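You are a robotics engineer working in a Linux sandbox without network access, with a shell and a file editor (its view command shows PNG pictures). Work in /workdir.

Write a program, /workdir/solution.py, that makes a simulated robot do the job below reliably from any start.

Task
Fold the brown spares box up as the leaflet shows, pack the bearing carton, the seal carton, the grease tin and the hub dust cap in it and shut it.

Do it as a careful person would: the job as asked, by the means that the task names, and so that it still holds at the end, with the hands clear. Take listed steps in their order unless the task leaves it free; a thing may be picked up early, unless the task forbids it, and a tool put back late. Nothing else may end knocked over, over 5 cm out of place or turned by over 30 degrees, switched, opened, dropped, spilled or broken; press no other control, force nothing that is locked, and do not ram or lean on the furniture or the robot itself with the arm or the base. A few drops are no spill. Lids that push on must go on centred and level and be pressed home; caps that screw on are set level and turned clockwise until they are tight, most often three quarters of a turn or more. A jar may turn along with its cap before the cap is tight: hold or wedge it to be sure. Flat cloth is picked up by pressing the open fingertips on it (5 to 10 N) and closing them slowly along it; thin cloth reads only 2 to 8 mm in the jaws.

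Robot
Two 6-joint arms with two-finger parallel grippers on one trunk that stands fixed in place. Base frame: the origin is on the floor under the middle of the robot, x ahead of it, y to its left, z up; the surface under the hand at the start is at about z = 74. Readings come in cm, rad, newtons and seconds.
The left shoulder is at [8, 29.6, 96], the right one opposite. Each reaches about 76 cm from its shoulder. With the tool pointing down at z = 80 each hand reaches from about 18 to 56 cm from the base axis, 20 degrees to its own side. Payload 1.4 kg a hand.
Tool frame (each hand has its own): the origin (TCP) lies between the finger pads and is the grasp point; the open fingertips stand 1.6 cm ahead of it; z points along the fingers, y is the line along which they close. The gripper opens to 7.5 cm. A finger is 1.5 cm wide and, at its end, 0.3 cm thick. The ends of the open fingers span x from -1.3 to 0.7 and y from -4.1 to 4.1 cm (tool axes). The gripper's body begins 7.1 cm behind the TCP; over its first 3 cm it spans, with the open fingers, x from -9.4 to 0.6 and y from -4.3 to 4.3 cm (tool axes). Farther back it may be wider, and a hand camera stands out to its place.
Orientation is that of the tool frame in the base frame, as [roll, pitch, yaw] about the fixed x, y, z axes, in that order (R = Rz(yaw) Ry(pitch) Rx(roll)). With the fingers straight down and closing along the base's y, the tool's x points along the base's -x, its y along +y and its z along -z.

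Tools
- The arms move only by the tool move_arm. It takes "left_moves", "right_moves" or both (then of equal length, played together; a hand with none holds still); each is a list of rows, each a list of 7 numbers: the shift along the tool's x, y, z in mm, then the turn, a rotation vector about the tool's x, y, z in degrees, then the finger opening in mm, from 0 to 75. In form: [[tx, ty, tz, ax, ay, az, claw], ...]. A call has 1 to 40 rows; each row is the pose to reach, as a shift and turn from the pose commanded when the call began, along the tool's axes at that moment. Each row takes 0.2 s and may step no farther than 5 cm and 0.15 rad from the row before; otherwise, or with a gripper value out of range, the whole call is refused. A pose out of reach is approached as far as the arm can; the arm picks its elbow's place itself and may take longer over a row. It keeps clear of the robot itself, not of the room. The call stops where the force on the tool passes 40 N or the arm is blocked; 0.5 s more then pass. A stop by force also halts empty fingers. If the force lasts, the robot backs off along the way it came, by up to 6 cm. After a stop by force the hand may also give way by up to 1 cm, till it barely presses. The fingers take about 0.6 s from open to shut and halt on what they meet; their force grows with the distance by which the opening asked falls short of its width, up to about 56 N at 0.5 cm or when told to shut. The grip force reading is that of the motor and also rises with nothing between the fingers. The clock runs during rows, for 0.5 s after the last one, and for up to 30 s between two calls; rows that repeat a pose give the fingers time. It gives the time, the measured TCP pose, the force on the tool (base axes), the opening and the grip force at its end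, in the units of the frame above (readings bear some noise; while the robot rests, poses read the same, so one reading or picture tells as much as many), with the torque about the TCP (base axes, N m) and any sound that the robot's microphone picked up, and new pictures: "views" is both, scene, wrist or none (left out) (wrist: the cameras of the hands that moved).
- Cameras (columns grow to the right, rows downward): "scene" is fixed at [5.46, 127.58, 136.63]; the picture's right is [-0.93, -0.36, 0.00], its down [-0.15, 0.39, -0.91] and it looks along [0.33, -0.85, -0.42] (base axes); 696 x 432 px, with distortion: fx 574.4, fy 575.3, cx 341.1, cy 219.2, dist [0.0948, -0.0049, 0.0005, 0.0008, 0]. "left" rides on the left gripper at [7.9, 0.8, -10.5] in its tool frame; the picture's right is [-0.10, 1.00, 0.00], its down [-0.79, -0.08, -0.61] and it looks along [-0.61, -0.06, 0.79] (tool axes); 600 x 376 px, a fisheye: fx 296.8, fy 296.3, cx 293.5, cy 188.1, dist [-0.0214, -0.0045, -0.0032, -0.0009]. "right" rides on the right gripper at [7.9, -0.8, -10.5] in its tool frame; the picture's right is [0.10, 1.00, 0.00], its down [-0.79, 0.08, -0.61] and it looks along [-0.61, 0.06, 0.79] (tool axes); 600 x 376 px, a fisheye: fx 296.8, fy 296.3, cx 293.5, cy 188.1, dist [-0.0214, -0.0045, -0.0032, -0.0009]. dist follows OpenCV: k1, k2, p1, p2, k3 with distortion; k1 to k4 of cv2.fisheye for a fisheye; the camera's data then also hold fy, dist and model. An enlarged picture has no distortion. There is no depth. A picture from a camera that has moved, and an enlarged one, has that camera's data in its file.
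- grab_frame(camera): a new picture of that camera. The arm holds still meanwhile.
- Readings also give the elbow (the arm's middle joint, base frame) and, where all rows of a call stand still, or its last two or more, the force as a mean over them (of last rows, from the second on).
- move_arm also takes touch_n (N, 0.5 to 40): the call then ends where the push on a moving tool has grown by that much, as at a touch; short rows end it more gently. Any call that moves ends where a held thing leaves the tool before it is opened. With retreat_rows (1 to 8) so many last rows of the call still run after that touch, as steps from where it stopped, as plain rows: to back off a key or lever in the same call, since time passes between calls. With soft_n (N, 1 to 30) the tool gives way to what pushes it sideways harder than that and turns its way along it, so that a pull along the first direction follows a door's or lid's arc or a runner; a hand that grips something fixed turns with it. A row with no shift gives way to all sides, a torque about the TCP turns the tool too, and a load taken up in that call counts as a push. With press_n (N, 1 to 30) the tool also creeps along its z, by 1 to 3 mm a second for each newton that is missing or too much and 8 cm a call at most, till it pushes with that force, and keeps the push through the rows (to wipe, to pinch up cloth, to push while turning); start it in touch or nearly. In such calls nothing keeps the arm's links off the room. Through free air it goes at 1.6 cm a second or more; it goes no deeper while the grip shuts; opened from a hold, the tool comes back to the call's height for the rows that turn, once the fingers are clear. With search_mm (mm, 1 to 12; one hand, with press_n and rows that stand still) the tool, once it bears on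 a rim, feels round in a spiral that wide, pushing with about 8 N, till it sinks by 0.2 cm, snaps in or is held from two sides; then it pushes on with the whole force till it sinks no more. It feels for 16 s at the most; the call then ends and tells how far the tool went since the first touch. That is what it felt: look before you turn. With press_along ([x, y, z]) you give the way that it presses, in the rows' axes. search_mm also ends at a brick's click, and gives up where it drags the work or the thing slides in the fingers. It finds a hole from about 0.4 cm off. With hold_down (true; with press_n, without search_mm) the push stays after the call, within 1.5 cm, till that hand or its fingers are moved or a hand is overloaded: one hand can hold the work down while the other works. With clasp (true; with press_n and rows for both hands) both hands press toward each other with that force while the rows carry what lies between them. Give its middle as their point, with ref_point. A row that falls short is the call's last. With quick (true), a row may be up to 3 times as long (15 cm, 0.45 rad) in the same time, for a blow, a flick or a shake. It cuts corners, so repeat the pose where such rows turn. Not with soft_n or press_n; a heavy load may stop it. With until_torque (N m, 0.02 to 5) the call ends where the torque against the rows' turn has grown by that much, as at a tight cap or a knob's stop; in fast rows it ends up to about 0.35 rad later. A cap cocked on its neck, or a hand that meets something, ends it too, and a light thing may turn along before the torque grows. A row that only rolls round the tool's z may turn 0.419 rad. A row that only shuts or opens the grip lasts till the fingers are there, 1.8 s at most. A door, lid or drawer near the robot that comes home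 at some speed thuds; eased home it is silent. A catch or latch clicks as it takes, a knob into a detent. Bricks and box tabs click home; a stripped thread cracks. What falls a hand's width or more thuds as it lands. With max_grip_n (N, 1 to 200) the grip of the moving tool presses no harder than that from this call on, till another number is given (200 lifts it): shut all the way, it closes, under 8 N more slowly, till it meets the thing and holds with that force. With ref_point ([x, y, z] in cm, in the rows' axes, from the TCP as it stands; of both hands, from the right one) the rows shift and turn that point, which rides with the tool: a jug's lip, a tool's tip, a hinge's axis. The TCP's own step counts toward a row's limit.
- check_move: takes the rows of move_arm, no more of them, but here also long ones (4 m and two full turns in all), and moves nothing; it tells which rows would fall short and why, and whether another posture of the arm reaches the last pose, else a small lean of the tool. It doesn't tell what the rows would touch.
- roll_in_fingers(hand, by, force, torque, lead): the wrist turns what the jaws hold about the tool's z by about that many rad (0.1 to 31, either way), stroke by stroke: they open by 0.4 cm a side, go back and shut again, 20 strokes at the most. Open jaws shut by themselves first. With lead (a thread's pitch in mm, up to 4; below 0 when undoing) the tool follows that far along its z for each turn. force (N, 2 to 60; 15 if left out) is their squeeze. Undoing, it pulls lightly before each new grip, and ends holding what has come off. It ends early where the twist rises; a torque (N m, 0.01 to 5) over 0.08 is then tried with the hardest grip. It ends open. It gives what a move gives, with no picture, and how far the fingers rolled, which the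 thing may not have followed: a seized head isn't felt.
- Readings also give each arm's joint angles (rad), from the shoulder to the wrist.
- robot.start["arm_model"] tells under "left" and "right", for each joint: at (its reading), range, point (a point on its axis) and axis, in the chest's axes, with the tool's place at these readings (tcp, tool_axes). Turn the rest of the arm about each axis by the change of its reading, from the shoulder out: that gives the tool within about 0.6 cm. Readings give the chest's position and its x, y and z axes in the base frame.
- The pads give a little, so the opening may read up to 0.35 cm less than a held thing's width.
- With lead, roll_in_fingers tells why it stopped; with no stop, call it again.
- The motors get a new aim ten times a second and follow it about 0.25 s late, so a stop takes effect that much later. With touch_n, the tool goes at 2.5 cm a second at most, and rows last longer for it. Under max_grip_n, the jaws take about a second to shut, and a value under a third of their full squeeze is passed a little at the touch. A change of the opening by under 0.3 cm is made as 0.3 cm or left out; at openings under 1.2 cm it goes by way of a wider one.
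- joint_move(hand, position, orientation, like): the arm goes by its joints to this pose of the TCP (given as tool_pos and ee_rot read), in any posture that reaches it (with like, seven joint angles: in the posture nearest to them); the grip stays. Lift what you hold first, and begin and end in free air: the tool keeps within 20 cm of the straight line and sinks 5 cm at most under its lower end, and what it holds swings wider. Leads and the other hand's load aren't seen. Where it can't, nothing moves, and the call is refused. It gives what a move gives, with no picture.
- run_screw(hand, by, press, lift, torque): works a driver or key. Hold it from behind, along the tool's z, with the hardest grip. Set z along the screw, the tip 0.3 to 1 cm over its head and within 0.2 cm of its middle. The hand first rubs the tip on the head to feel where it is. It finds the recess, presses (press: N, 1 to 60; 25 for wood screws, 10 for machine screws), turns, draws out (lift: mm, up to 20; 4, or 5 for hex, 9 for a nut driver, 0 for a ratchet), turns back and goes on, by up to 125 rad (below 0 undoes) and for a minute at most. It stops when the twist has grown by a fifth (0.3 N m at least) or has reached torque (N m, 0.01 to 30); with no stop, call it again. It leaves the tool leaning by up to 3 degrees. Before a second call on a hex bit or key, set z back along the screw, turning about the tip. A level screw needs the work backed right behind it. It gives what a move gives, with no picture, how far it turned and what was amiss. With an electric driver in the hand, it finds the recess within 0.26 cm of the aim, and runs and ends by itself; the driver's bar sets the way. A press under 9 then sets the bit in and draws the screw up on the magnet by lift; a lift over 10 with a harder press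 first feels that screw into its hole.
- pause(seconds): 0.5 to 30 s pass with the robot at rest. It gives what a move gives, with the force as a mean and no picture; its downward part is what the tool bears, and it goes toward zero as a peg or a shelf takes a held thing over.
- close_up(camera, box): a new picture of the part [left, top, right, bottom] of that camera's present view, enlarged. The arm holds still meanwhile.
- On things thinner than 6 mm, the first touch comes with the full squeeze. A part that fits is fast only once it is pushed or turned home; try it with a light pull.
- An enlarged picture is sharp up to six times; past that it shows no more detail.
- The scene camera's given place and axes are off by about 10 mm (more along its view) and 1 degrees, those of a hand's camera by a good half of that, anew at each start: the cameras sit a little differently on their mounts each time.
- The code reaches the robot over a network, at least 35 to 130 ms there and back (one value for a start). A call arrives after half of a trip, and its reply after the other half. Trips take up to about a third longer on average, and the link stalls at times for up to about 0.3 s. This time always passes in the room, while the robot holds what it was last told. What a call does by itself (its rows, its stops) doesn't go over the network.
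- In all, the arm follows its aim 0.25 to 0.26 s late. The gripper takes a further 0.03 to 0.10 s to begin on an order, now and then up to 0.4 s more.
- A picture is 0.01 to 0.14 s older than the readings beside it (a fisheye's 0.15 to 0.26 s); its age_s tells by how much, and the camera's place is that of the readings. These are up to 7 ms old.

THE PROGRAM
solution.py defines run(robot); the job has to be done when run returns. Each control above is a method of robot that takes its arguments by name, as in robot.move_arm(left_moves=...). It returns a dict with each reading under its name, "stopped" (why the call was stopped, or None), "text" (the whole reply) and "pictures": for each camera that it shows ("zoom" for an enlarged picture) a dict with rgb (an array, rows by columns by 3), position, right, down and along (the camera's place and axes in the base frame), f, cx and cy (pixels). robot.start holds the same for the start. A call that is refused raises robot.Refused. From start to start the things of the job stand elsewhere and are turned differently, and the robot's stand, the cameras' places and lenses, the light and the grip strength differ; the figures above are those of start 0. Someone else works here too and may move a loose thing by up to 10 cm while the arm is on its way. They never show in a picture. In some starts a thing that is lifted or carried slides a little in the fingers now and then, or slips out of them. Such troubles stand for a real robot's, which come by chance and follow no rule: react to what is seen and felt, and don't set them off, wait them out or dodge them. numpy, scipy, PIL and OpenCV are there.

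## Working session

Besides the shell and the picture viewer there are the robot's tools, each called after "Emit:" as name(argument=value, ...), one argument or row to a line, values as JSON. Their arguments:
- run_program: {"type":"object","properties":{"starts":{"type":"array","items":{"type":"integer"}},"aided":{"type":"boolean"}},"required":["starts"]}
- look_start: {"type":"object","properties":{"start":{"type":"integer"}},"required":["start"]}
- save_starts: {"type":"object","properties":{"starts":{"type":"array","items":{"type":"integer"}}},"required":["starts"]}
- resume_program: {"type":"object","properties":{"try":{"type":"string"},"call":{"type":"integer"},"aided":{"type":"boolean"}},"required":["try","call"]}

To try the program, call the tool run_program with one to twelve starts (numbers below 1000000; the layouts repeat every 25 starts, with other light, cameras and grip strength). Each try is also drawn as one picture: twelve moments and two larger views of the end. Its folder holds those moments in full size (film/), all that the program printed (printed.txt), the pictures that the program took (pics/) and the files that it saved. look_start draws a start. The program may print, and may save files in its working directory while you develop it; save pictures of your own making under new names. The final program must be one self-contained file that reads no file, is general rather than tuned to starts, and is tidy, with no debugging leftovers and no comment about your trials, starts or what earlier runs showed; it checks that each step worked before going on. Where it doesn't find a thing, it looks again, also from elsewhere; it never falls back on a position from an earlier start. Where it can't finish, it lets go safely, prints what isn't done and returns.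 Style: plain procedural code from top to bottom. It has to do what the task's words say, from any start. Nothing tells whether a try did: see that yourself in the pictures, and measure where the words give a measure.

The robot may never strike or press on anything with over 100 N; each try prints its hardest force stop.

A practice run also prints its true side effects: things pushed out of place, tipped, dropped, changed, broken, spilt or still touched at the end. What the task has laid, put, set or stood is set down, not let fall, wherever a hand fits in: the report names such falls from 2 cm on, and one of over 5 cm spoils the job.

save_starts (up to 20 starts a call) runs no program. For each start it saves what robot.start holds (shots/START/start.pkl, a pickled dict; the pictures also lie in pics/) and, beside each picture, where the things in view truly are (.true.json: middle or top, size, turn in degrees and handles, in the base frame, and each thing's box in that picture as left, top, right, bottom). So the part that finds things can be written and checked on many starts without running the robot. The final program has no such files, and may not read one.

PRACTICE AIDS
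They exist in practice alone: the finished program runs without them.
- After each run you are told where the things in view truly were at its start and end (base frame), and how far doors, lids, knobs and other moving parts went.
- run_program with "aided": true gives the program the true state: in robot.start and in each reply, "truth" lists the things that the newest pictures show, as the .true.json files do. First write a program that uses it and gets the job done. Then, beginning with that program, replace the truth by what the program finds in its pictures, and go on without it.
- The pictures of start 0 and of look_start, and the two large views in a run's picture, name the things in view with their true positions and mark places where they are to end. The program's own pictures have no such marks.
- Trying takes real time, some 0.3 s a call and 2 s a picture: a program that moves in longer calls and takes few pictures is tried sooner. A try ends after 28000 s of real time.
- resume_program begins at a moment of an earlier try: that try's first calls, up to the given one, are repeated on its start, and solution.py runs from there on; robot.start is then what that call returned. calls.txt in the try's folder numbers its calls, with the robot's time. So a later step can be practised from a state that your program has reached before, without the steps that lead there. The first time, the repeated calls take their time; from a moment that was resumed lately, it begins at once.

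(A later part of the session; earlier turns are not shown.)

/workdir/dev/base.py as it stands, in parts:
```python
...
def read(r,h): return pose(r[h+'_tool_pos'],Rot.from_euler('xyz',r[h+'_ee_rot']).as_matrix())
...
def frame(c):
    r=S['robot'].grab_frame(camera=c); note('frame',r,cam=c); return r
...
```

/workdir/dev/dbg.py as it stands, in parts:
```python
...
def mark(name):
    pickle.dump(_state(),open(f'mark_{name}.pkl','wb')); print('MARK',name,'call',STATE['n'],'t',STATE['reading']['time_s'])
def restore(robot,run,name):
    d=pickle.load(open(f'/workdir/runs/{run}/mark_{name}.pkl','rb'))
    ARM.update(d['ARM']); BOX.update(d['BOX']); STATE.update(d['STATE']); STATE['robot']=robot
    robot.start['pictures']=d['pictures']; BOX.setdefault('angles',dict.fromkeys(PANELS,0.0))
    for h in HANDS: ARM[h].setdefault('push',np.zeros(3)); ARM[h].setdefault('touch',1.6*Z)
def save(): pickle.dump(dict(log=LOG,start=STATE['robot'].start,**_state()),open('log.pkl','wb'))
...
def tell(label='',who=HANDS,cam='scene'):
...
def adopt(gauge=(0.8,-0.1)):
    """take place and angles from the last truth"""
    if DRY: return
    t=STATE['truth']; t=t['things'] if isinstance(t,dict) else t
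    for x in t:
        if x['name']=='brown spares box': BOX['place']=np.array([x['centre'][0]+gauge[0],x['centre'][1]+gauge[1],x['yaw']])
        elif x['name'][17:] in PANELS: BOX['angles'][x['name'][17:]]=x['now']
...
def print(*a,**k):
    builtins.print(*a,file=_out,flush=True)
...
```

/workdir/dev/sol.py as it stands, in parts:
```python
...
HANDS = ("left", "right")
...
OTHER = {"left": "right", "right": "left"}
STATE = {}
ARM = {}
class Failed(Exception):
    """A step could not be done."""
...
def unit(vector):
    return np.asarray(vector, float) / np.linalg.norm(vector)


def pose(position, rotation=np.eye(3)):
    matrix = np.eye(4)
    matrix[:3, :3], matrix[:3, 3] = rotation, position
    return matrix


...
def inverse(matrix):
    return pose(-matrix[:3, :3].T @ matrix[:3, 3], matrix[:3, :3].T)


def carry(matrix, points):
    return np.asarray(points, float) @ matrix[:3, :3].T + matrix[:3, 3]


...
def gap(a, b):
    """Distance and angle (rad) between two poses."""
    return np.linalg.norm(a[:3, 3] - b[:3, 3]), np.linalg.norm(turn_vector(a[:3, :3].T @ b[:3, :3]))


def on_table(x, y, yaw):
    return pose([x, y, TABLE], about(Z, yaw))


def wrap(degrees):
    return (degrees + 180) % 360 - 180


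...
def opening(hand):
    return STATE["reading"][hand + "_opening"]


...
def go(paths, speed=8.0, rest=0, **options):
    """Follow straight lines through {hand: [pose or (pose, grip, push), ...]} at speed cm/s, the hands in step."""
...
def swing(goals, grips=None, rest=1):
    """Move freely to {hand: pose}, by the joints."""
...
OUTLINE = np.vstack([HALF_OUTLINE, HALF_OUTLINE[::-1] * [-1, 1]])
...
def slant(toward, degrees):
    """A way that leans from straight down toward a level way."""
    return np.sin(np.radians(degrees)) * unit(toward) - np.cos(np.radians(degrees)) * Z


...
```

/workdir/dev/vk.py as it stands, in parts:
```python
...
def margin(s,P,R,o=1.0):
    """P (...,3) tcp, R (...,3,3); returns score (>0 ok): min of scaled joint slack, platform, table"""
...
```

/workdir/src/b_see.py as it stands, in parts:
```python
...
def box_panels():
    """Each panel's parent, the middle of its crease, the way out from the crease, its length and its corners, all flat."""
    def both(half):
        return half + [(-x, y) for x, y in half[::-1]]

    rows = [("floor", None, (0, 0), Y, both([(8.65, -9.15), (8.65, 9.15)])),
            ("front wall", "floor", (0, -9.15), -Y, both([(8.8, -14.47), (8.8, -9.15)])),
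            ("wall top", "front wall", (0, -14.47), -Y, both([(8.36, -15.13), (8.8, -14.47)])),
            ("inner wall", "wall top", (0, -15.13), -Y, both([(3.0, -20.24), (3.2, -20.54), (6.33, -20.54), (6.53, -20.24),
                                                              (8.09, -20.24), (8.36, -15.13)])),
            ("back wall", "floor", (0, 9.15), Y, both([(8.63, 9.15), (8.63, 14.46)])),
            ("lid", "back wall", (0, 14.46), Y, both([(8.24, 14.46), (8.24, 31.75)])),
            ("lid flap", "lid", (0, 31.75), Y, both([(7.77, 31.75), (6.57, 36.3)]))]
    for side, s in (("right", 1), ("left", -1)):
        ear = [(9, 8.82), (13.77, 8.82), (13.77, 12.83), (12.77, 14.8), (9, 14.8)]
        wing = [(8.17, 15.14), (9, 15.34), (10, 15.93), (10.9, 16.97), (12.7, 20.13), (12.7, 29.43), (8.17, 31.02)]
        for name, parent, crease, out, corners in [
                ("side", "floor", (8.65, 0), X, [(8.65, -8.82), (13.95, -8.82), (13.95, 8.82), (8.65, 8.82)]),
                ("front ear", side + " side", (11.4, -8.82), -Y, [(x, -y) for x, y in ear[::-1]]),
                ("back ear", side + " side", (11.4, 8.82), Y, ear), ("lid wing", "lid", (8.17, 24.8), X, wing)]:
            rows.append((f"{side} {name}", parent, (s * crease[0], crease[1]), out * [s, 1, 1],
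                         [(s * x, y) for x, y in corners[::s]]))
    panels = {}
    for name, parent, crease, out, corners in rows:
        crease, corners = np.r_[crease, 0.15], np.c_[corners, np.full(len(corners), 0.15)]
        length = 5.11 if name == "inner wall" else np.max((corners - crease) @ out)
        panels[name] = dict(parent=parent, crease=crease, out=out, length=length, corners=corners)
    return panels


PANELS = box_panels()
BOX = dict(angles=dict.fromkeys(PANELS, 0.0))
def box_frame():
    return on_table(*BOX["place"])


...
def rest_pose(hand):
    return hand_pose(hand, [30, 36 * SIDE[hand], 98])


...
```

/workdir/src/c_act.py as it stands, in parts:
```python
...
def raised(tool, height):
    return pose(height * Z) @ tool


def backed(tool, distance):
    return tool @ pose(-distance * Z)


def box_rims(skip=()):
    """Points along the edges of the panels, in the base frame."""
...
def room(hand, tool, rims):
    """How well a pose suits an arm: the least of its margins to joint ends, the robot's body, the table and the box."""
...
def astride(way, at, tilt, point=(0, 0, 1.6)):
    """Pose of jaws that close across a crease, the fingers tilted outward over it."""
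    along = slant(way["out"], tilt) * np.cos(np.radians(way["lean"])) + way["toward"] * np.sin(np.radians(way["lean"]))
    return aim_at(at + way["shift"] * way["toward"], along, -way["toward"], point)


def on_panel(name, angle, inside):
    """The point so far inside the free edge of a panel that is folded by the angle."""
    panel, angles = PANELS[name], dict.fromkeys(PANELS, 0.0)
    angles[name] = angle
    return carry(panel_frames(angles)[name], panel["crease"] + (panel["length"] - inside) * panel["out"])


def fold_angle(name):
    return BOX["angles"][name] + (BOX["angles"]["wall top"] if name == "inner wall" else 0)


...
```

Emit:
resume_program(
  try="031_start8",
  call=89,
  aided=true,
)

```text
start 8: the program ran to its end; ended at 238 s after 53 calls; force stops 1, the hardest at 40 N; side effects: none; picture: runs/035_start8/film.png
truly, at the start (base frame, cm): brown spares box middle [44.7, 5.0, 74.1], turned 176.0 degrees; bearing carton middle [57.9, 33.8, 75.0], turned -130.0 degrees; brown spares box inside top [44.7, 4.8, 74.3], turned 176.0 degrees; seal carton middle [35.3, 32.0, 74.9], turned -110.0 degrees; grease tin middle [41.4, -41.4, 75.1], turned 3.0 degrees; hub dust cap middle [50.4, -45.9, 75.1], turned -155.0 degrees; brown spares box right back ear middle [32.5, -5.9, 74.1], turned to 0.0 degrees (shut 90.0, open 0.0); brown spares box right lid wing middle [32.7, -17.7, 74.1], turned to 0.0 degrees (shut 90.0, open 0.0); brown spares box back wall middle [43.8, -6.8, 74.1], turned to -0.0 degrees (shut 90.0, open 0.0); brown spares box lid middle [43.0, -18.1, 74.1], turned to 0.0 degrees (shut 90.0, open 0.0); brown spares box right side middle [33.4, 5.8, 74.1], turned to 0.0 degrees (shut 90.0, open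 0.0); brown spares box lid flap middle [42.2, -28.9, 74.1], turned to 0.0 degrees (shut 90.0, open 0.0); brown spares box left lid wing middle [53.2, -19.2, 74.1], turned to 0.0 degrees (shut 90.0, open 0.0); brown spares box left back ear middle [55.1, -7.6, 74.1], turned to 0.0 degrees (shut 90.0, open 0.0); brown spares box right front ear middle [34.3, 17.5, 74.1], turned to -0.0 degrees (shut 90.0, open 0.0); brown spares box left side middle [56.0, 4.1, 74.1], turned to 0.0 degrees (shut 90.0, open 0.0)
truly, at the end (base frame, cm): brown spares box middle [42.1, -4.0, 74.1], turned 144.0 degrees; bearing carton middle [57.9, 33.8, 75.0], turned -130.0 degrees; brown spares box inside top [42.0, -4.1, 74.3], turned 144.0 degrees; seal carton middle [35.3, 32.0, 74.9], turned -110.0 degrees; grease tin middle [41.4, -41.4, 75.1], turned 3.0 degrees; hub dust cap middle [50.4, -45.9, 75.1], turned -155.0 degrees; brown spares box left side middle [51.3, -10.6, 74.2], turned to 0.1 degrees (shut 90.0, open 0.0); brown spares box left back ear middle [44.4, -20.1, 74.2], turned to 0.3 degrees (shut 90.0, open 0.0); brown spares box back wall middle [35.2, -13.6, 74.2], turned to 0.1 degrees (shut 90.0, open 0.0); brown spares box left front ear middle [58.1, -1.0, 74.2], turned to 0.3 degrees (shut 90.0, open 0.0); brown spares box left lid wing middle [36.7, -29.0, 74.8], turned to 17.0 degrees (shut 90.0, open 0.0); brown spares box front wall middle [48.9, 5.6, 74.2], turned to 0.4 degrees (shut 90.0, open 0.0); brown spares box lid middle [28.6, -22.8, 74.2], turned to -0.1 degrees (shut 90.0, open 0.0); brown spares box wall top middle [50.7, 8.1, 74.2], turned to 0.3 degrees (shut 90.0, open 0.0); brown spares box right side middle [33.0, 2.5, 75.1], turned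 to 19.9 degrees (shut 90.0, open 0.0); brown spares box inner wall middle [51.3, 9.0, 76.7], turned to 72.0 degrees (shut 90.0, open 0.0)
truly, parts that move: brown spares box right back ear turns from 90 (shut) to 0 (open) degrees: 0 at the start, 0 to 0.9 on the way, 0.7 at the end; brown spares box right lid wing turns from 90 (shut) to 0 (open) degrees: 0 at the start, 0 to 0.2 on the way, 0.2 at the end; brown spares box back wall turns from 90 (shut) to 0 (open) degrees: -0 at the start, -0.5 to 0.3 on the way, 0.1 at the end; brown spares box lid turns from 90 (shut) to 0 (open) degrees: 0 at the start, -0.2 to 0.4 on the way, -0.1 at the end; brown spares box right side turns from 90 (shut) to 0 (open) degrees: 0 at the start, 0 to 49 on the way, 19.9 at the end; brown spares box lid flap turns from 90 (shut) to 0 (open) degrees: 0 at the start, 0 to 32.9 on the way, 11.6 at the end; brown spares box left lid wing turns from 90 (shut) to 0 (open) degrees: 0 at the start, 0 to 36.1 on the way, 17 at the end; brown spares box left back ear turns from 90 (shut) to 0 (open) degrees: 0 at the start, 0 to 0.3 on the way, 0.3 at the end
```

```bash
cd /workdir; dev/o
```

```text
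/workdir/runs/035_start8
right side 20 30 8 0
a move was cut short: stopped in row 2 (right hand): the force on the tool passed its limit at 40 N (the readings are from after the stop); the commanded pose is now the measured one
[95] shut |F|3: box 43.4,-3.2,145 inn=72 | r tip(9.41 4.08 0.32) rot(0 0 0) F(0 0 0) o6.85 g1
[97] t10 |F|33: box 43.5,-3.3,145 R=14 inn=72 | r tip(7.22 4.08 -0.02) rot(1 1 0) F(-8 1 -30) o5.8 g19
[99] t24 |F|31: box 43.5,-3.3,145 R=28 inn=72 | r tip(7.23 3.95 -0.14) rot(1 1 0) F(-8 -0 -29) o5.24 g11
[101] t46 |F|24: box 43.5,-3.3,145 R=49 inn=72 | r tip(7.58 3.97 -0.45) rot(0 1 0) F(-1 -1 -17) o4.93 g12
[103] free: box 42.9,-3.2,146 R=20 inn=72 |
right [ 0. -1.  0.] 0 0 5.0
left lid wing 17 30 8 0
[109] shut |F|26: box 43.0,-3.3,146 R=20 | r tip(-8.23 24.92 0.36) rot(0 1 -0) F(-0 -1 -27) o6.04 g14
[111] t10 |F|27: box 43.0,-3.3,146 Lw=18 R=20 | r tip(-6.12 25.26 0.31) rot(-0 -1 0) F(8 -1 -25) o5.93 g14
[113] t24 |F|26: box 43.0,-3.3,146 Lw=36 R=20 | r tip(-5.89 25.37 0.11) rot(0 -1 0) F(9 -1 -22) o5.53 g9
[115] t46 |F|16: box 42.7,-3.0,146 Lw=21 R=20 | r tip(-6.08 25.13 -0.68) rot(0 -2 0) F(5 -1 -11) o3.93 g0
[117] free: box 42.9,-3.3,147 Lw=21 R=20 |
right [-1.  0.  0.] -20 2 3.7
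lid flap 20 30 8 -20
[122] shut |F|31: box 42.8,-3.5,147 Lw=21 R=20 | r tip(-2.10 32.17 0.24) rot(1 0 0) F(1 -1 -31) o5.59 g17
[124] t10 |F|34: box 42.8,-3.5,147 flap=16 Lw=21 R=20 | r tip(-2.11 30.48 0.24) rot(-1 0 -0) F(0 -7 -30) o5.51 g17
[126] t24 |F|35: box 42.8,-3.5,147 flap=33 Lw=21 R=20 | r tip(-2.02 30.46 -0.00) rot(0 0 0) F(-1 -8 -27) o4.79 g11
[128] t46 |F|5: box 41.9,-3.9,145 flap=12 Lw=17 R=20 | r tip(1.18 34.42 0.77) rot(3 -4 3) F(-19 -20 3) o3.72 g0
a move was cut short: out of reach
[130] free: box 41.9,-3.9,145 flap=12 Lw=17 R=20 |
left side 20 28 8 30
[136] shut |F|23: box 42.1,-4.0,145 Lw=17 R=20 inn=72 | r tip(-9.22 4.62 0.14) rot(2 2 -0) F(0 -1 -27) o6.39 g13
a move was cut short: stopped in row 5 (right hand): the arm was blocked (hand on something outside); the commanded pose is now the measured one
[138] t10 |F|2: box 42.0,-4.0,144 Lw=17 R=20 inn=72 | r tip(-7.49 4.11 0.35) rot(0 0 0) F(0 0 0) o5.34 g0
[140] t24 |F|6: box 42.0,-4.0,144 Lw=17 R=20 | r tip(-7.52 4.32 0.05) rot(1 -1 -0) F(-1 -0 1) o4.52 g0
[142] free: box 42.1,-4.0,144 Lw=17 R=20 inn=72 |
```

```bash
cd /workdir
cat dev/t6.py dev/coll.py; cat runs/030*/out.txt | cut -c1-150; grep -o "wall top turns[^;]*;" runs/030*/*.txt | head -3; ls runs/030*; nproc
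```

```text
from sol import *
from vk import margin
import itertools,pickle
# name: crease point, inward n, half range along crease, length
OPS=dict(R=((8.65,0),(-1,0),5,5.3),L=((-8.65,0),(1,0),5,5.3),inn=((0,-14.8),(0,1),2,5.4),Rw=((8.17,24.5),(-1,0),2.5,4.5),Lw=((-8.17,24.5),(1,0),2.5,4.5),flap=((0,31.75),(0,-1),3,4.5))
xs,ys,yaws=np.arange(24,54,1.),np.arange(-20,39,3.),np.arange(130,231,5.)
G=np.array([g for g in itertools.product(xs,ys,yaws) if (lambda o:o[:,0].min()>11 and o[:,0].max()<64 and abs(o[:,1]).max()<50)(carry(on_table(*g),np.c_[OUTLINE,0*OUTLINE[:,0]]))])
print(len(G))
F=np.array([on_table(*g) for g in G]); res={}
def tool(at,n,c,t,ps):
    z=slant(-n,t)*np.cos(np.radians(ps))+c*np.sin(np.radians(ps)); x=unit(-c+(c@z)*z)
    return pose(at,np.column_stack([x,np.cross(z,x),z]))@pose(-1.6*Z)
for name,(p,n,hr,L) in OPS.items():
    p=np.r_[p,.15]; n=np.r_[n,0.]; best=np.full(len(G),-99.); arg=[None]*len(G)
    w=lambda a:-np.cos(np.radians(a))*n+np.sin(np.radians(a))*Z
    for s,sg,psi,d in itertools.product((1,-1),(1,-1),(-20,-10,0,10,20,30),(-hr,0,hr)):
        c=sg*np.cross(Z,n); q=p+d*c
        T=[tool(q-(L-3.5)*n,n,c,-5,psi),tool(q+2.6*w(44),n,c,44,psi),tool(q+(L-1)*w(20),n,c,-22,psi),tool(q+(L-1)*w(20)+5*Z,n,c,-22,psi)]
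        T+=[tool(q+(L-2)*w(110),n,c,20,psi),tool(q+4.4*n+1.3*Z,n,c,40,psi),tool(q+2*n+7*Z,n,c,0,psi)]
        A=F[:,None]@np.array(T)[None]
        m=margin(s,A[...,:3,3],A[...,:3,:3]).min(1)
        for i in np.nonzero(m>best)[0]: arg[i]=(s,sg,psi,d)
        best=np.maximum(best,m)
    res[name]=(best,arg); i=best.argmax(); print(name,(best>1.5).sum(),G[i],round(best[i],1),arg[i])
for combo in [('R','L'),('Rw','Lw','flap'),('R','L','Lw','Rw'),('R','L','Lw','Rw','flap','inn')]:
    m=np.min([res[k][0] for k in combo],0); print(combo,[(G[i].astype(int).tolist(),round(float(m[i]),1)) for i in np.argsort(-m)[:5]],[res[k][1][m.argmax()] for k in combo])
pickle.dump((G,res),open('/tmp/res.pkl','wb'))

m=np.min([res[k][0] for k in OPS],0)
for yaw in yaws:
    k=np.nonzero(G[:,2]==yaw)[0]
    if len(k): i=k[m[k].argmax()]; print(G[i],round(m[i],1),(m[k]>2).sum(),{n:round(float(res[n][0][i]),1) for n in OPS})
"""capsule model of the arms (dev only)"""
import numpy as np
def capsules(S,hand,q,o):
    T,ax=S['chain'](hand,q); carry=S['carry']; h=o/2
    c=lambda p:carry(T,p)
    W=c([-4.4,0,-16.63]); out=ax[4][1]*S['SIDE'][hand]
    caps=[]
    for s in(-1,1):
        caps+=[(c([0,s*(h+.3),1.0]),c([-0.6,s*(h+1),-6]),0.7,0),(c([-4.4,s*(h+.4),-2.6]),c([-8.4,s*(h+1),-5.2]),1.0,1)]
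    for x in(-0.8,-8): caps.append((c([x,-4,-7.8]),c([x,4,-7.8]),1.3,2))
    caps+=[(c([-4.4,0,-9]),W,3.0,3),(c([0,0,-11]),c([8.3,0,-11.5]),1.8,4),(W,W+6*out,4.0,5),(W,ax[3][0],3.2,6),(ax[3][0],ax[2][0],3.8,7),(ax[2][0],ax[1][0],4.8,8)]
    return np.array([k[0] for k in caps]),np.array([k[1] for k in caps]),np.array([k[2] for k in caps]),np.array([k[3] for k in caps])
NAMES='tip plate rail motor camera housing link fore upper'.split()
def pts(c,n=7):
    s=np.linspace(0,1,n)[None,:,None]
    return c[0][:,None]*(1-s)+c[1][:,None]*s
def arm_arm(a,b):
    A,B=pts(a),pts(b)
    return np.linalg.norm(A[:,None,:,None]-B[None,:,None,:],axis=-1).min((2,3))-a[2][:,None]-b[2][None]
def platform(a,front=15.5,top=89.5,low=83):
    A=pts(a)[:-1]
    d=np.stack([np.maximum(A[...,0]-front,0),np.maximum(np.abs(A[...,1])-48,0),np.maximum(np.maximum(A[...,2]-top,low-A[...,2]),0)],-1)
    return np.linalg.norm(d,axis=-1).min(1)-a[2][:-1]
[84] down: box 44.6,5.3,176 inn=73 | l tip(0.41 -12.70 0.41) rot(0 -1 0) F(-1 -0 -19) o7.46 g0
[87] at 120: box 44.6,5.3,176 inn=115 F=4 top=6 | l tip(0.39 -10.74 1.58) rot(1 -1 0) F(-0 -0 -15) o5.0 g0
[90] at 150: box 44.6,5.3,176 inn=144 top=9 | l tip(0.38 -10.03 0.97) rot(1 -0 0) F(-1 -1 -20) o3.04 g0
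[93] at 175: box 44.6,5.3,176 inn=154 top=25 | l tip(0.33 -9.86 0.43) rot(-0 -0 0) F(-0 0 -19) o1.97 g0
[96] back: box 44.6,5.3,176 inn=89 top=10 | l tip(-0.06 -12.86 0.55) rot(1 0 1) F(0 -0 2) o7.5 g0
[98] free: box 44.6,5.3,176 inn=89 top=10 | l tip(-0.60 -15.41 7.03) rot(-0 0 0) F(2 0 6) o7.5 g0
[102] down: box 44.6,5.3,176 inn=89 top=10 | l tip(0.28 -12.64 0.41) rot(0 -1 0) F(-1 -0 -20) o7.46 g0
[105] at 175: box 44.6,5.3,176 inn=154 top=26 | l tip(0.23 -9.88 0.44) rot(-1 -0 -0) F(-0 0 -19) o1.89 g0
[108] held: box 44.6,5.3,176 inn=154 top=26 | l tip(0.22 -9.89 0.46) rot(-0 -0 -0) F(-0 0 -18) o1.89 g0
[110] back: box 44.6,5.3,176 inn=92 top=12 | l tip(0.02 -12.88 0.55) rot(1 -0 0) F(-0 -0 1) o7.46 g0
[112] free: box 44.6,5.3,176 inn=92 top=12 | l tip(-0.57 -15.33 7.00) rot(-0 0 0) F(2 0 6) o7.46 g0
MARK b call 113 t 202.2
calls.txt
film
film.png
log.pkl
mark_b.pkl
out.txt
pics
printed.txt
solution.py
2
```

```bash
cd /workdir/dev; cat vk.py; cat > t6.py <<'EOF'
from sol import *
from vk import margin
import itertools,pickle
OPS=dict(R=((8.65,0),(-1,0),4,5.3),L=((-8.65,0),(1,0),4,5.3),top=((0,-14.47),(0,1),2,5.77),Rw=((8.17,24.8),(-1,0),2,4.5),Lw=((-8.17,24.8),(1,0),2,4.5),flap=((0,31.75),(0,-1),2,4.5))
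xs,ys,yaws=np.arange(24,54,1.),np.arange(-20,30,2.),np.arange(120,241,5.)
G=np.array(list(itertools.product(xs,ys,yaws)))
F=np.array([on_table(*g) for g in G]); res={}
def foot(o):
    P=np.einsum('gij,nj->gni',F[:,:2,:2],o)+F[:,None,:2,3]; return (P[...,0].min(1)>11)&(P[...,0].max(1)<64)&(abs(P[...,1]).max(1)<48)
flat=foot(OUTLINE); half=foot(np.vstack([OUTLINE[OUTLINE[:,1]>15],[[9,-9.5],[-9,-9.5]]]))
def tool(at,n,c,t,ps):
    z=slant(-n,t)*np.cos(np.radians(ps))+c*np.sin(np.radians(ps)); x=unit(-c+(c@z)*z)
    return pose(at,np.column_stack([x,np.cross(z,x),z]))@pose(-1.6*Z)
for name,(p,n,hr,L) in OPS.items():
    p=np.r_[p,.15]; n=np.r_[n,0.]; best=np.full(len(G),-99.); arg=[None]*len(G)
    w=lambda a:-np.cos(np.radians(a))*n+np.sin(np.radians(a))*Z
    for s,sg,psi,d in itertools.product((1,-1),(1,-1),(-10,0,10,20),(-hr,0,hr)):
        c=sg*np.cross(Z,n); q=p+d*c
        T=[tool(q-(L-3.5)*n,n,c,-5,psi),tool(q+2.6*w(30),n,c,30,psi),tool(q+(L-1)*w(20),n,c,-22,psi),tool(q+(L-1)*w(20)+4*Z,n,c,-22,psi)]
        T+=[tool(q+(L-2)*w(115),n,c,25,psi),tool(q+4.4*n+1.3*Z,n,c,28,psi),tool(q+2*n+7*Z,n,c,0,psi)]
        A=F[half][:,None]@np.array(T)[None]
        m=np.full(len(G),-99.); m[half]=np.minimum(margin(s,A[...,:3,3],A[...,:3,:3]).min(1),6)-0.1*abs(psi)
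        for i in np.nonzero(m>best)[0]: arg[i]=(s,sg,psi,d)
        best=np.maximum(best,m)
    if name in('R','L','top'): best[~flat]=-99
    res[name]=(best,arg); i=best.argmax(); print(name,(best>1.5).sum(),G[i],round(best[i],1),arg[i])
for combo in [('R','L'),('Rw','Lw'),('Rw','Lw','flap'),('top','flap'),('top','flap','Lw'),('top','flap','Rw'),('R','L','Lw'),('R','L','Rw'),('R','L','top'),('R','L','Lw','Rw')]:
    m=np.min([res[k][0] for k in combo],0); print(combo,[(G[i].astype(int).tolist(),round(float(m[i]),1)) for i in np.argsort(-m)[:4]],[res[k][1][m.argmax()] for k in combo])
pickle.dump((G,res),open('/tmp/res.pkl','wb'))
m=np.min([res[k][0] for k in OPS],0)
for yaw in yaws[::2]:
    k=np.nonzero(G[:,2]==yaw)[0]
    if len(k): i=k[m[k].argmax()]; print(G[i],round(m[i],1),(m[k]>2).sum(),{n:round(float(res[n][0][i]),1) for n in OPS})
EOF
time python3 t6.py
```

```text
"""vectorised feasibility (dev only)"""
import numpy as np
from sol import JOINT_RANGE
def margin(s,P,R,o=1.0):
    """P (...,3) tcp, R (...,3,3); returns score (>0 ok): min of scaled joint slack, platform, table"""
    c=lambda p:P+R@np.array(p,float)
    W=c([-4.4,0,-16.63]); w=W-[6,30*s,96]; sw=np.arctan2(w[...,1],w[...,0]); cs,sn=np.cos(sw),np.sin(sw)
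    b=lambda v:np.stack([cs*v[...,0]+sn*v[...,1],-sn*v[...,0]+cs*v[...,1],v[...,2]],-1)
    w,x,z=b(w),b(R[...,0]),b(R[...,2]); link=z*[1,0,1]; link/=np.linalg.norm(link,axis=-1,keepdims=True)
    r=w-7.4*link-[2,0,0]; U,F=26.4,np.hypot(24.5,6)
    cb=(r[...,0]**2+r[...,2]**2-U*U-F*F)/(2*U*F); bend=np.arccos(np.clip(cb,-1,1))
    q2=np.arctan2(r[...,0],r[...,2])-np.arctan2(F*np.sin(bend),U+F*np.cos(bend)); q3=bend+np.arctan2(6,24.5)
    q4=np.arctan2(link[...,0],link[...,2])%(2*np.pi)-q2-q3
    x0=np.stack([link[...,2],0*q2,-link[...,0]],-1)
    q=np.stack([-s*sw,q2,q3,q4,np.pi/2+s*np.arcsin(np.clip(z[...,1],-1,1)),-s*np.arctan2((x*np.cross(z,x0)).sum(-1),(x*x0).sum(-1))],-1)
    sl=np.minimum(q-JOINT_RANGE[:,0],JOINT_RANGE[:,1]-q).min(-1)
    lw=np.stack([cs*link[...,0],sn*link[...,0],link[...,2]],-1)
    pts=[(W,3.5),(W-7.4*lw,3.5),(c([8.3,0,-11.5]),1.8),(c([-4.4,0,-10]),3)]+[(c([a,d,-7.8]),1.3) for a in(-.8,-8) for d in(-4,4)]
    pl=np.min([np.hypot(np.maximum(p[...,0]-15.5,0),np.maximum(p[...,2]-89.5,0))-k for p,k in pts],0)
    tb=np.min([p[...,2]-74-k for p,k in pts],0)
    return np.minimum(np.minimum((sl-0.05)*25,pl-2),(tb-0.3)*5)
R 1517 [ 42. -16. 135.] 6.0 (-1, 1, 0, 4)
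L 1833 [ 33.   0. 225.] 6.0 (1, 1, 0, 0)
top 3599 [ 31.  -4. 165.] 6.0 (1, 1, 0, 2)
Rw 2779 [ 24. -20. 235.] 6.0 (-1, -1, 0, -2)
Lw 3066 [ 48.   2. 140.] 6.0 (-1, -1, 0, 2)
flap 5134 [ 24. -12. 205.] 6.0 (-1, -1, 0, 0)
('R', 'L') [([42, -8, 135], 5.0), ([42, -4, 135], 5.0), ([42, -12, 135], 5.0), ([42, -10, 135], 5.0)] [(-1, 1, 0, 4), (-1, -1, 10, -4)]
('Rw', 'Lw') [([25, 28, 230], 5.0), ([24, 28, 240], 5.0), ([24, 28, 235], 5.0), ([24, 16, 240], 5.0)] [(1, -1, 10, -2), (1, 1, 10, -2)]
('Rw', 'Lw', 'flap') [([25, 26, 220], 4.4), ([25, 24, 220], 4.3), ([25, 28, 220], 4.0), ([27, 14, 225], 4.0)] [(1, -1, 0, 2), (1, 1, 10, -2), (-1, -1, 10, -2)]
('top', 'flap') [([41, 6, 190], 6.0), ([34, 8, 180], 6.0), ([34, 8, 185], 6.0), ([34, 4, 180], 6.0)] [(1, 1, 0, 2), (-1, -1, 0, 2)]
('top', 'flap', 'Lw') [([33, 4, 175], 4.5), ([30, 2, 180], 4.4), ([30, 4, 180], 4.4), ([30, 6, 180], 4.4)] [(1, 1, 0, 2), (-1, -1, -10, 2), (-1, 1, 0, 2)]
('top', 'flap', 'Rw') [([47, -2, 170], 4.8), ([47, 0, 170], 4.8), ([38, 2, 190], 4.8), ([38, -2, 190], 4.8)] [(1, 1, 10, -2), (-1, -1, 0, -2), (-1, 1, 0, 0)]
('R', 'L', 'Lw') [([43, -4, 145], 3.9), ([43, -8, 145], 3.9), ([43, -6, 145], 3.9), ([43, -10, 145], 3.9)] [(-1, 1, 10, 4), (-1, -1, 20, -4), (-1, -1, 0, 2)]
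('R', 'L', 'Rw') [([38, -10, 210], 1.3), ([38, 24, 210], 1.3), ([38, 22, 210], 1.3), ([38, -8, 210], 1.3)] [(-1, -1, 0, 4), (1, 1, 20, -4), (-1, -1, 20, -2)]
('R', 'L', 'top') [([40, -8, 140], 4.0), ([44, 2, 140], 4.0), ([40, -12, 140], 4.0), ([40, -10, 140], 4.0)] [(-1, 1, 0, 4), (-1, -1, 10, -4), (1, 1, 20, -2)]
('R', 'L', 'Lw', 'Rw') [([38, -10, 170], -3.0), ([38, -8, 170], -3.0), ([37, -10, 175], -3.3), ([35, -8, 180], -3.3)] [(-1, 1, 0, 4), (-1, 1, -10, 4), (-1, 1, 0, -2), (-1, 1, 0, 2)]
[ 24. -20. 120.] -99.0 0 {'R': -99.0, 'L': -99.0, 'top': -99.0, 'Rw': -99.0, 'Lw': -99.0, 'flap': -99.0}
[ 24. -20. 130.] -99.0 0 {'R': -99.0, 'L': -99.0, 'top': -99.0, 'Rw': -99.0, 'Lw': -99.0, 'flap': -99.0}
[ 41. -14. 140.] -3.8 0 {'R': 5.5, 'L': 4.0, 'top': 4.0, 'Rw': -3.8, 'Lw': -0.0, 'flap': -3.8}
[ 40. -12. 150.] -3.8 0 {'R': 3.3, 'L': 4.0, 'top': 4.0, 'Rw': -3.8, 'Lw': 3.1, 'flap': -3.8}
[ 38. -10. 160.] -3.8 0 {'R': 0.7, 'L': 2.0, 'top': 5.0, 'Rw': -3.8, 'Lw': 4.6, 'flap': 0.2}
[ 38. -10. 170.] -3.0 0 {'R': 0.1, 'L': -1.9, 'top': 4.1, 'Rw': -3.0, 'Lw': 0.6, 'flap': 5.6}
[ 35. -10. 180.] -3.3 0 {'R': -3.3, 'L': -2.4, 'top': 3.4, 'Rw': -2.5, 'Lw': -0.5, 'flap': 6.0}
[ 32. -10. 190.] -3.8 0 {'R': -3.8, 'L': -2.2, 'top': -0.7, 'Rw': -0.7, 'Lw': -0.2, 'flap': 6.0}
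[ 30. -10. 200.] -3.8 0 {'R': -3.8, 'L': 2.4, 'top': -2.6, 'Rw': 1.6, 'Lw': -0.6, 'flap': 5.8}
[ 30. -12. 210.] -3.8 0 {'R': -3.8, 'L': 2.4, 'top': -3.8, 'Rw': 5.7, 'Lw': -2.1, 'flap': 4.0}
[ 31.  26. 220.] -4.5 0 {'R': -3.8, 'L': 5.0, 'top': -3.8, 'Rw': 5.0, 'Lw': -4.5, 'flap': 4.0}
[ 24. -20. 230.] -99.0 0 {'R': -99.0, 'L': -99.0, 'top': -99.0, 'Rw': -99.0, 'Lw': -99.0, 'flap': -99.0}
[ 24. -20. 240.] -99.0 0 {'R': -99.0, 'L': -99.0, 'top': -99.0, 'Rw': 6.0, 'Lw': 4.0, 'flap': -6.8}
real	0m15.754s
user	0m13.001s
sys	0m1.309s
```

```bash
cd /workdir/dev; cat > t7.py <<'EOF'
from sol import *
import pickle,json,glob
G,res=pickle.load(open('/tmp/res.pkl','rb'))
F=np.array([on_table(*g) for g in G])
P=np.einsum('gij,nj->gni',F[:,:2,:2],OUTLINE)+F[:,None,:2,3]; flat=(P[...,0].min(1)>11)&(P[...,0].max(1)<66)&(abs(P[...,1]).max(1)<50)
for yaw in range(135,226,10):
    k=np.nonzero((G[:,2]==yaw)&flat)[0]
    print(yaw,{n:(G[k[res[n][0][k].argmax()]][:2].astype(int).tolist(),round(float(res[n][0][k].max()),1),int((res[n][0][k]>3).sum())) for n in ('R','L','Lw')})
for s in range(25):
    t=json.load(open(glob.glob(f'../shots/{s}/**/*scene*.true.json',recursive=True)[0])); t=t['things'] if isinstance(t,dict) else t
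    b=[x for x in t if x['name']=='brown spares box'][0]; x,y=b['centre'][:2]; yaw=b['yaw']%360
    m=''
    if abs(wrap(yaw))<90: y,yaw,m=-y,(180-yaw)%360,'m'
    i=np.argmin(np.abs(G-[x,y,yaw])@[1,1,.5])
    print(s,m,[round(x),round(y),round(yaw)],{n:round(float(res[n][0][i]),1) for n in ('R','L','Lw','Rw','flap') if res[n][0][i]>1})
EOF
python3 t7.py; cat e3.py | head -30
```

```text
135 {'R': ([42, -16], 6.0, 35), 'L': ([42, -12], 5.0, 33), 'Lw': ([45, -16], 2.3, 0)}
145 {'R': ([44, -14], 5.5, 92), 'L': ([39, -6], 4.4, 60), 'Lw': ([45, 0], 5.9, 108)}
155 {'R': ([44, -12], 5.0, 75), 'L': ([35, -8], 4.4, 50), 'Lw': ([40, -2], 5.4, 208)}
165 {'R': ([46, -10], 4.6, 62), 'L': ([31, -10], 4.2, 40), 'Lw': ([36, -2], 5.0, 144)}
175 {'R': ([44, 26], 4.4, 28), 'L': ([29, 26], 4.0, 25), 'Lw': ([32, -6], 4.5, 61)}
185 {'R': ([45, 20], 4.3, 42), 'L': ([30, 18], 4.1, 34), 'Lw': ([28, -6], 4.4, 46)}
195 {'R': ([44, 22], 4.8, 42), 'L': ([30, 22], 4.3, 107), 'Lw': ([28, 24], 4.0, 6)}
205 {'R': ([40, -12], 2.9, 0), 'L': ([30, 6], 5.0, 181), 'Lw': ([29, 26], 4.0, 3)}
215 {'R': ([36, -14], -0.2, 0), 'L': ([31, 8], 5.4, 145), 'Lw': ([30, 28], 2.4, 0)}
225 {'R': ([33, -16], -1.4, 0), 'L': ([33, 0], 6.0, 40), 'Lw': ([32, -16], -6.5, 0)}
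0  [43, 16, 174] {'R': 3.8, 'Rw': 2.3, 'flap': 5.2}
1 m [42, 11, 153] {'R': 1.5, 'Lw': 5.0, 'flap': 1.1}
2  [50, 15, 164] {'Rw': 4.5, 'flap': 5.0}
3  [46, 10, 185] {'R': 3.4, 'flap': 6.0}
4 m [52, 14, 139] {}
5  [48, -1, 193] {}
6 m [47, 10, 174] {'Rw': 3.9, 'flap': 6.0}
7  [52, 12, 174] {'flap': 5.0}
8  [45, 5, 176] {'R': 1.8, 'Rw': 4.2, 'flap': 6.0}
9  [51, 8, 164] {'Rw': 5.0, 'flap': 5.2}
10 m [42, -8, 161] {'R': 3.5, 'Lw': 2.8, 'flap': 4.2}
11  [48, 4, 191] {}
12  [48, -1, 196] {}
13 m [38, 11, 212] {'R': 1.3, 'L': 4.0, 'flap': 4.0}
14  [49, 5, 197] {}
15  [47, -5, 152] {'Lw': 4.0, 'flap': 3.1}
16  [45, 6, 168] {'R': 2.2, 'Rw': 3.2, 'flap': 6.0}
17  [49, -6, 205] {}
18  [43, 3, 204] {}
19  [51, 7, 153] {'Lw': 1.4, 'Rw': 3.7, 'flap': 5.5}
20  [50, 10, 191] {}
21  [46, 13, 158] {'Lw': 3.6, 'flap': 5.2}
22  [41, 0, 217] {}
23  [50, 9, 183] {}
24  [42, -3, 140] {'R': 4.5, 'L': 4.0}
def reach_pose(hand, tip):
    return hand_pose(hand, tip, np.clip(2.5 * (np.linalg.norm(tip[:2] - [6, 30 * SIDE[hand]]) - 42), 0, 60))
def drag(goal, spots):
    begin = BOX['place'].copy(); way = np.array(goal) - begin; way[2] = wrap(way[2])
    at = lambda hand, s: carry(on_table(*(begin + s * way)), [*spots[hand], 0.3])
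    for hand in HANDS: ARM[hand]['touch'] = 1.6 * Z
    swing({hand: reach_pose(hand, at(hand, 0) + 5 * Z) for hand in HANDS}, dict(left=0, right=0))
    paths = {}
    for hand in HANDS:
        paths[hand] = [reach_pose(hand, at(hand, 0)), (reach_pose(hand, at(hand, 0)), 0, -6 * Z)]
        for s in np.linspace(0, 1, 9)[1:]:
            paths[hand].append((reach_pose(hand, at(hand, s)), 0, -6 * Z + 2.8 * unit(at(hand, s + 0.01) - at(hand, s))))
        paths[hand] += [(reach_pose(hand, at(hand, 1)), 0, -6 * Z), (reach_pose(hand, at(hand, 1)), 0, 0 * Z), reach_pose(hand, at(hand, 1) + 8 * Z)]
    go(paths, speed=7)
    BOX['place'] = begin + way
    STATE['blank moved'] = True
def run(robot):
    restore(robot,'020_start8','a')
    try:
        drag([36,6,215],dict(left=(0,-13),right=(0,26))); tell('dragged')
        swing({'left':hand_pose('left',[30,12,92],10),'right':rest_pose('right')},dict(left=75),rest=2)
        print(sight_blank('left'),BOX)
        def P(z,t,o=7.5,x=6.8):
            return aim_at([x,0,z],slant(X,t),-Y,[0,o/2+0.1,1.6])
        def touch(o): ARM['left']['touch']=np.array([0,o/2+0.1,1.6])
        def see(l): tell(l); peek('left',[13.5,0,0.5],1.5)
        swing({'left':P(5,-5)},{'left':75}); go({'left':[P(1.5,-5)]}); mark('a')
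        touch(5)
        go({'left':[P(0.6,-4.5),(P(0.5,-4),75,-22*Z)]},speed=3,rest=1); see('down')
        touch(7)
```

```bash
cd /workdir; cp src/c_act.py dev/c_act_old.txt; python3 - <<'EOF'
s=open('src/b_see.py').read()
s=s.replace('''length = 5.11 if name == "inner wall" else np.max((corners - crease) @ out)''','''length = {"wall top": 5.77, "inner wall": 5.11}.get(name, np.max((corners - crease) @ out))''')
open('src/b_see.py','w').write(s)
s=open('src/c_act.py').read()
s=s[:s.index('def fold_angle(name):')]
s+='''def springs_to(most):
    """The angle at which a crease stays after it was bent to the angle most."""
    return 0.6 * most - 4


def best_way(name, spots, places, leans=(0, 10, -10, 20)):
    """The hand, its side, lean and place along the crease that leave the most room at the spots (point, tilt)."""
    out, home, best = PANELS[name]["out"], box_frame(), dict(margin=-99)
    shifts = [on_table(*place) @ inverse(home) for place in places]
    rims = [carry(shift, box_rims(skip=(name, "inner wall"))) for shift in shifts]
    span = 4 if name.endswith("side") else 2
    for hand, toward, lean, shift in product(HANDS, (np.cross(out, Z), np.cross(Z, out)), leans, (0, span, -span)):
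        way = dict(hand=hand, out=out, toward=toward, lean=lean, shift=shift)
        cost, margin = 0.1 * abs(lean) + 0.1 * abs(shift), 6
        for (at, tilt), i in product(spots, range(len(places))):
            if margin - cost > best["margin"]:
                margin = min(margin, room(hand, shifts[i] @ astride(way, at, tilt), rims[i]))
        if margin - cost > best["margin"]:
            best = dict(way, margin=margin - cost)
    return best


def way_to_fold(name, place):
    crease, out, length = (PANELS[name][key] for key in ("crease", "out", "length"))
    spots = [(on_panel(name, 20, 1) + 4 * Z, -22), (on_panel(name, 20, 1), -22), (on_panel(name, 0, 3.5), -5),
             (on_panel(name, 30, length / 2), 30), (on_panel(name, 115, 2), 25)]
    if name != "wall top":
        spots += [(crease - (length - 1) * out + 1.3 * Z, 28), (crease - 2 * out + 7 * Z, 0)]
    return best_way(name, spots, [place])


def inner_tip(way, width):
    """The middle of the rounded end of the finger on the neighbour's side, in the tool frame."""
    side = -np.sign((inverse(box_frame()) @ astride(way, 0 * Z, 0))[:3, 1] @ way["out"])
    return np.array([0.5 * np.sign(way["lean"]), side * (width / 2 + 0.16), 1.44])


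def clear_for(hand, tool, grip):
    """Send the other hand to its rest and bring this one to a pose."""
    if gap(ARM[OTHER[hand]]["aim"], rest_pose(OTHER[hand]))[0] > 2:
        swing({OTHER[hand]: rest_pose(OTHER[hand])}, rest=0)
    swing({hand: tool}, {hand: grip})


def squeeze(hand):
    return STATE["reading"][hand + "_finger_force"]


def pinch_up(name, way):
    """Press one fingertip on the neighbour, close the other on the panel's edge and tilt the hand, which lifts the edge."""
    hand, out, edge, length = way["hand"], way["out"], on_panel(name, 0, 0), PANELS[name]["length"]
    inward, width, shut = -box_frame()[:3, :3] @ out, min(length + 1.4, 6.9), 10 * length - 7
    wide, most = width + 0.6, 24 if name == "wall top" else 32

    def at(height, tilt, width, inside):
        return astride(way, edge - (inside + 0.16) * out + (height + 0.01) * Z, tilt, inner_tip(way, width))

    clear_for(hand, at(8, -5, wide, width), 10 * wide)
    ARM[hand]["touch"] = inner_tip(way, 3)
    go({hand: [at(1.2, -5, wide, width)]})
    go({hand: [at(0.5, -4.5, wide, width)] + [(at(0.4, -3.5, wide, width), 10 * wide, -push * Z) for push in (6, 13, 19, 23, 26)]},
       speed=3, rest=1)
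    go({hand: [(at(0.4, -3.5, width, width), shut)]}, speed=30, rest=5, max_grip_n=20)
    tilt = -3.5
    for tilt, push, rest in ((3, 7, 0), (11, 7, 0), (20, 5, 3), (most, 2, 0)):
        width = opening(hand)
        ARM[hand]["touch"] = inner_tip(way, width)
        go({hand: [(at(0.3, tilt, width, width + 0.008 * tilt), shut, push * inward - 26 * Z)]}, speed=3, rest=rest)
        tell(f"t{tilt}", hand)  # dev
        if opening(hand) < shut / 10 + 0.08:
            break
    width = opening(hand)
    go({hand: [(at(0.3, tilt, width, width + 0.3), 10 * width + 2, -8 * Z), (at(0.3, tilt, width + 1.5, width + 0.3), 10 * width + 15),
               (at(0.4, tilt, width + 1.5, width + 0.3), 10 * width + 15, 0 * Z), at(4, 10, width + 1.5, width + 0.3)]}, speed=6)
    ARM[hand]["touch"] = 1.6 * Z


def face_grip(name, way, angle):
    """Pose that holds a panel by its faces at an angle; below 68 degrees the jaws scissor it."""
    tilt = max(angle - 90, -22)
    across = 2.0 * np.sin(np.radians(90 + tilt - angle))
    return astride(way, on_panel(name, angle, 2.0) + across / 2 * slant(way["out"], 90 + tilt), tilt)


def grip_and_bend(name, way, most):
    """Take a lifted panel by its faces and bend it to the angle most."""
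    hand, begin, press = way["hand"], BOX["angles"][name], -6 * Z
    tool, width = face_grip(name, way, begin), 20 * np.sin(np.radians(max(68 - begin, 0)))
    clear_for(hand, raised(backed(tool, 2.5), 3), width + 16)
    go({hand: [backed(tool, 2.5), tool]}, speed=5, rest=1)
    go({hand: [(tool, width + 3), (tool, 0, press / 2)]}, speed=4, rest=1, max_grip_n=20)
    tell("closed", hand)  # dev
    go({hand: [(face_grip(name, way, angle), 0, press) for angle in np.linspace(begin, max(begin, 68), 7)[1:]]}, speed=4, max_grip_n=200)
    go({hand: [face_grip(name, way, angle) for angle in np.linspace(max(begin, 68), most, 7)[1:]]}, speed=7, rest=1)
    tell("most", hand)  # dev


def let_spring(name, way, most):
    hand, last = way["hand"], max(springs_to(most) + 8, 68)
    tool = face_grip(name, way, last)
    go({hand: [face_grip(name, way, angle) for angle in np.linspace(most, last, 6)[1:]] +
        [(tool, 0, 0 * Z), (tool, 35), tool, backed(tool, 4)]}, speed=8)
    BOX["angles"][name] = springs_to(most)


def press_flat(name, way, most):
    """With one fingertip on the neighbour, draw a standing panel over with the other finger and press it down."""
    hand, out = way["hand"], way["out"]
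    crease, length = PANELS[name]["crease"], PANELS[name]["length"]
    inside = length + 0.7

    def at(height, tilt, width, inside=inside):
        return astride(way, crease - (inside + 0.16) * out + (height + 0.01) * Z, tilt, inner_tip(way, width))

    def jaws(angle):
        along, back = np.array([np.cos(np.radians(angle)), np.sin(np.radians(angle))]), np.array([inside + 0.16, -0.31])
        normal = along[::-1] * [1, -1]
        touches = [back + radius * along + 0.31 * normal for radius in np.linspace(0.5, length - 1.2, 40)]
        limit = min(28, 0.9 * (angle - 80))
        touch = [touch for touch in touches if touch[1] <= touch[0] * np.tan(np.radians(limit))][-1]
        tilt = np.arctan2(touch[1], touch[0])
        closing, edge = np.array([np.cos(tilt), np.sin(tilt)]), back + length * along + 0.15 * normal
        width = min(max(edge @ closing - 0.16, touch @ closing - 0.32), 7.5)
        return at(0.3, np.degrees(tilt), width), 10 * width

    start = min(inside, 6.6 - length * np.cos(np.radians(BOX["angles"][name])))
    clear_for(hand, at(length + 2.5, 0, 7.5, start), 75)
    ARM[hand]["touch"] = inner_tip(way, 0.5)
    go({hand: [at(length - 2, 0, 7.5, start), at(1.5, 0, 7.5), at(0.3, 2, 7.5), (at(0.3, 2, 7.5), 75, -18 * Z)]}, speed=5)
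    tell("down", hand)  # dev
    go({hand: [jaws(angle) for angle in np.linspace(90, most, 15)]}, speed=5, rest=2, max_grip_n=200)
    tell("flat", hand)  # dev
    go({hand: [jaws(angle) for angle in np.linspace(most, 95, 10)] + [(at(0.3, 2, 7.5), 75), (at(0.3, 2, 7.5), 75, 0 * Z),
               at(2, 0, 7.5, inside - 1.5), at(length + 2.5, 0, 7.5, inside - 1.5)]}, speed=7)
    ARM[hand]["touch"] = 1.6 * Z
    BOX["angles"][name] = springs_to(most)


def move_box(goal, handles):
    """Take a standing panel and slide the box along the table to a place."""
    begin = BOX["place"].copy()
    change = np.r_[goal[:2] - begin[:2], wrap(goal[2] - begin[2])]
    places = [begin + share * change for share in np.linspace(0, 1, 9)]
    ways = []
    for name in handles:
        spot = (on_panel(name, BOX["angles"][name], 2), BOX["angles"][name] - 90)
        ways.append((best_way(name, [spot, (spot[0] + 5 * Z, spot[1])], places[::4], (0, 15, -15, 30)), spot))
    way, spot = max(ways, key=lambda entry: entry[0]["margin"])
    hand, tool = way["hand"], astride(way, *spot)
    print("move", way, spot)  # dev
    clear_for(hand, raised(backed(tool, 3.5), 2), 35)
    go({hand: [backed(tool, 3.5), tool, (tool, 0)]}, speed=6, rest=2, max_grip_n=200)
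    path = [on_table(*place) @ inverse(box_frame()) @ tool for place in places]
    go({hand: [raised(tool, 0.15) for tool in path] + path[-1:]}, speed=9, rest=2)
    tell("moved", hand)  # dev
    go({hand: [(path[-1], 30), backed(path[-1], 5)]})
    BOX["place"] = places[-1]
'''
open('src/c_act.py','w').write(s)
EOF
cat >> dev/dbg.py <<'EOF'
def look(label='',who=''):
    tell(label,who); adopt()
def show(w): print('  way',w['hand'],w['toward'].astype(int).tolist(),w['lean'],w['shift'],round(w['margin'],1))
def fold(name,most):
    w=way_to_fold(name,BOX['place']); print(name); show(w)
    pinch_up(name,w); BOX['angles'][name]=17; look('lifted')
    if BOX['angles'][name]<9: raise Failed('pinch')
    grip_and_bend(name,w,115); let_spring(name,w,115); look('bent')
    press_flat(name,w,most); look('pressed')
EOF
cat > dev/e2.py <<'EOF'
def run(robot):
    restore(robot,'012_start8','cal'); STATE['strict']=False
    try:
        fold('right side',152)
        move_box(np.array([41,-8,138]),['right side']); look('S')
        mark('a')
        fold('left side',165)
        mark('b')
        move_box(np.array([34,0,177]),['right side','left side']); look('N')
        swing({h:rest_pose(h) for h in HANDS}); look('rest')
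        mark('c')
    finally: save()
EOF
ls runs/012*/; dev/dry dev/e2.py
```

```text
calls.txt
film
film.png
log.pkl
mark_cal.pkl
mark_pre.pkl
out.txt
pics
printed.txt
solution.py
right side
  way left [0, -1, 0] -10 4 0.3
move {'hand': 'left', 'out': array([1., 0., 0.]), 'toward': array([0., 1., 0.]), 'lean': 0, 'shift': 0, 'margin': 6.0} (array([8.81120424, 0.        , 3.44606025]), -2.799999999999997)
left side
  way right [0, -1, 0] 20 0 4.0
move {'hand': 'right', 'out': array([-1.,  0.,  0.]), 'toward': array([ 0., -1.,  0.]), 'lean': 0, 'shift': 0, 'margin': 6.0} (array([-8.36238605,  0.        ,  3.4374425 ]), 5.0)
dry end t 221
```

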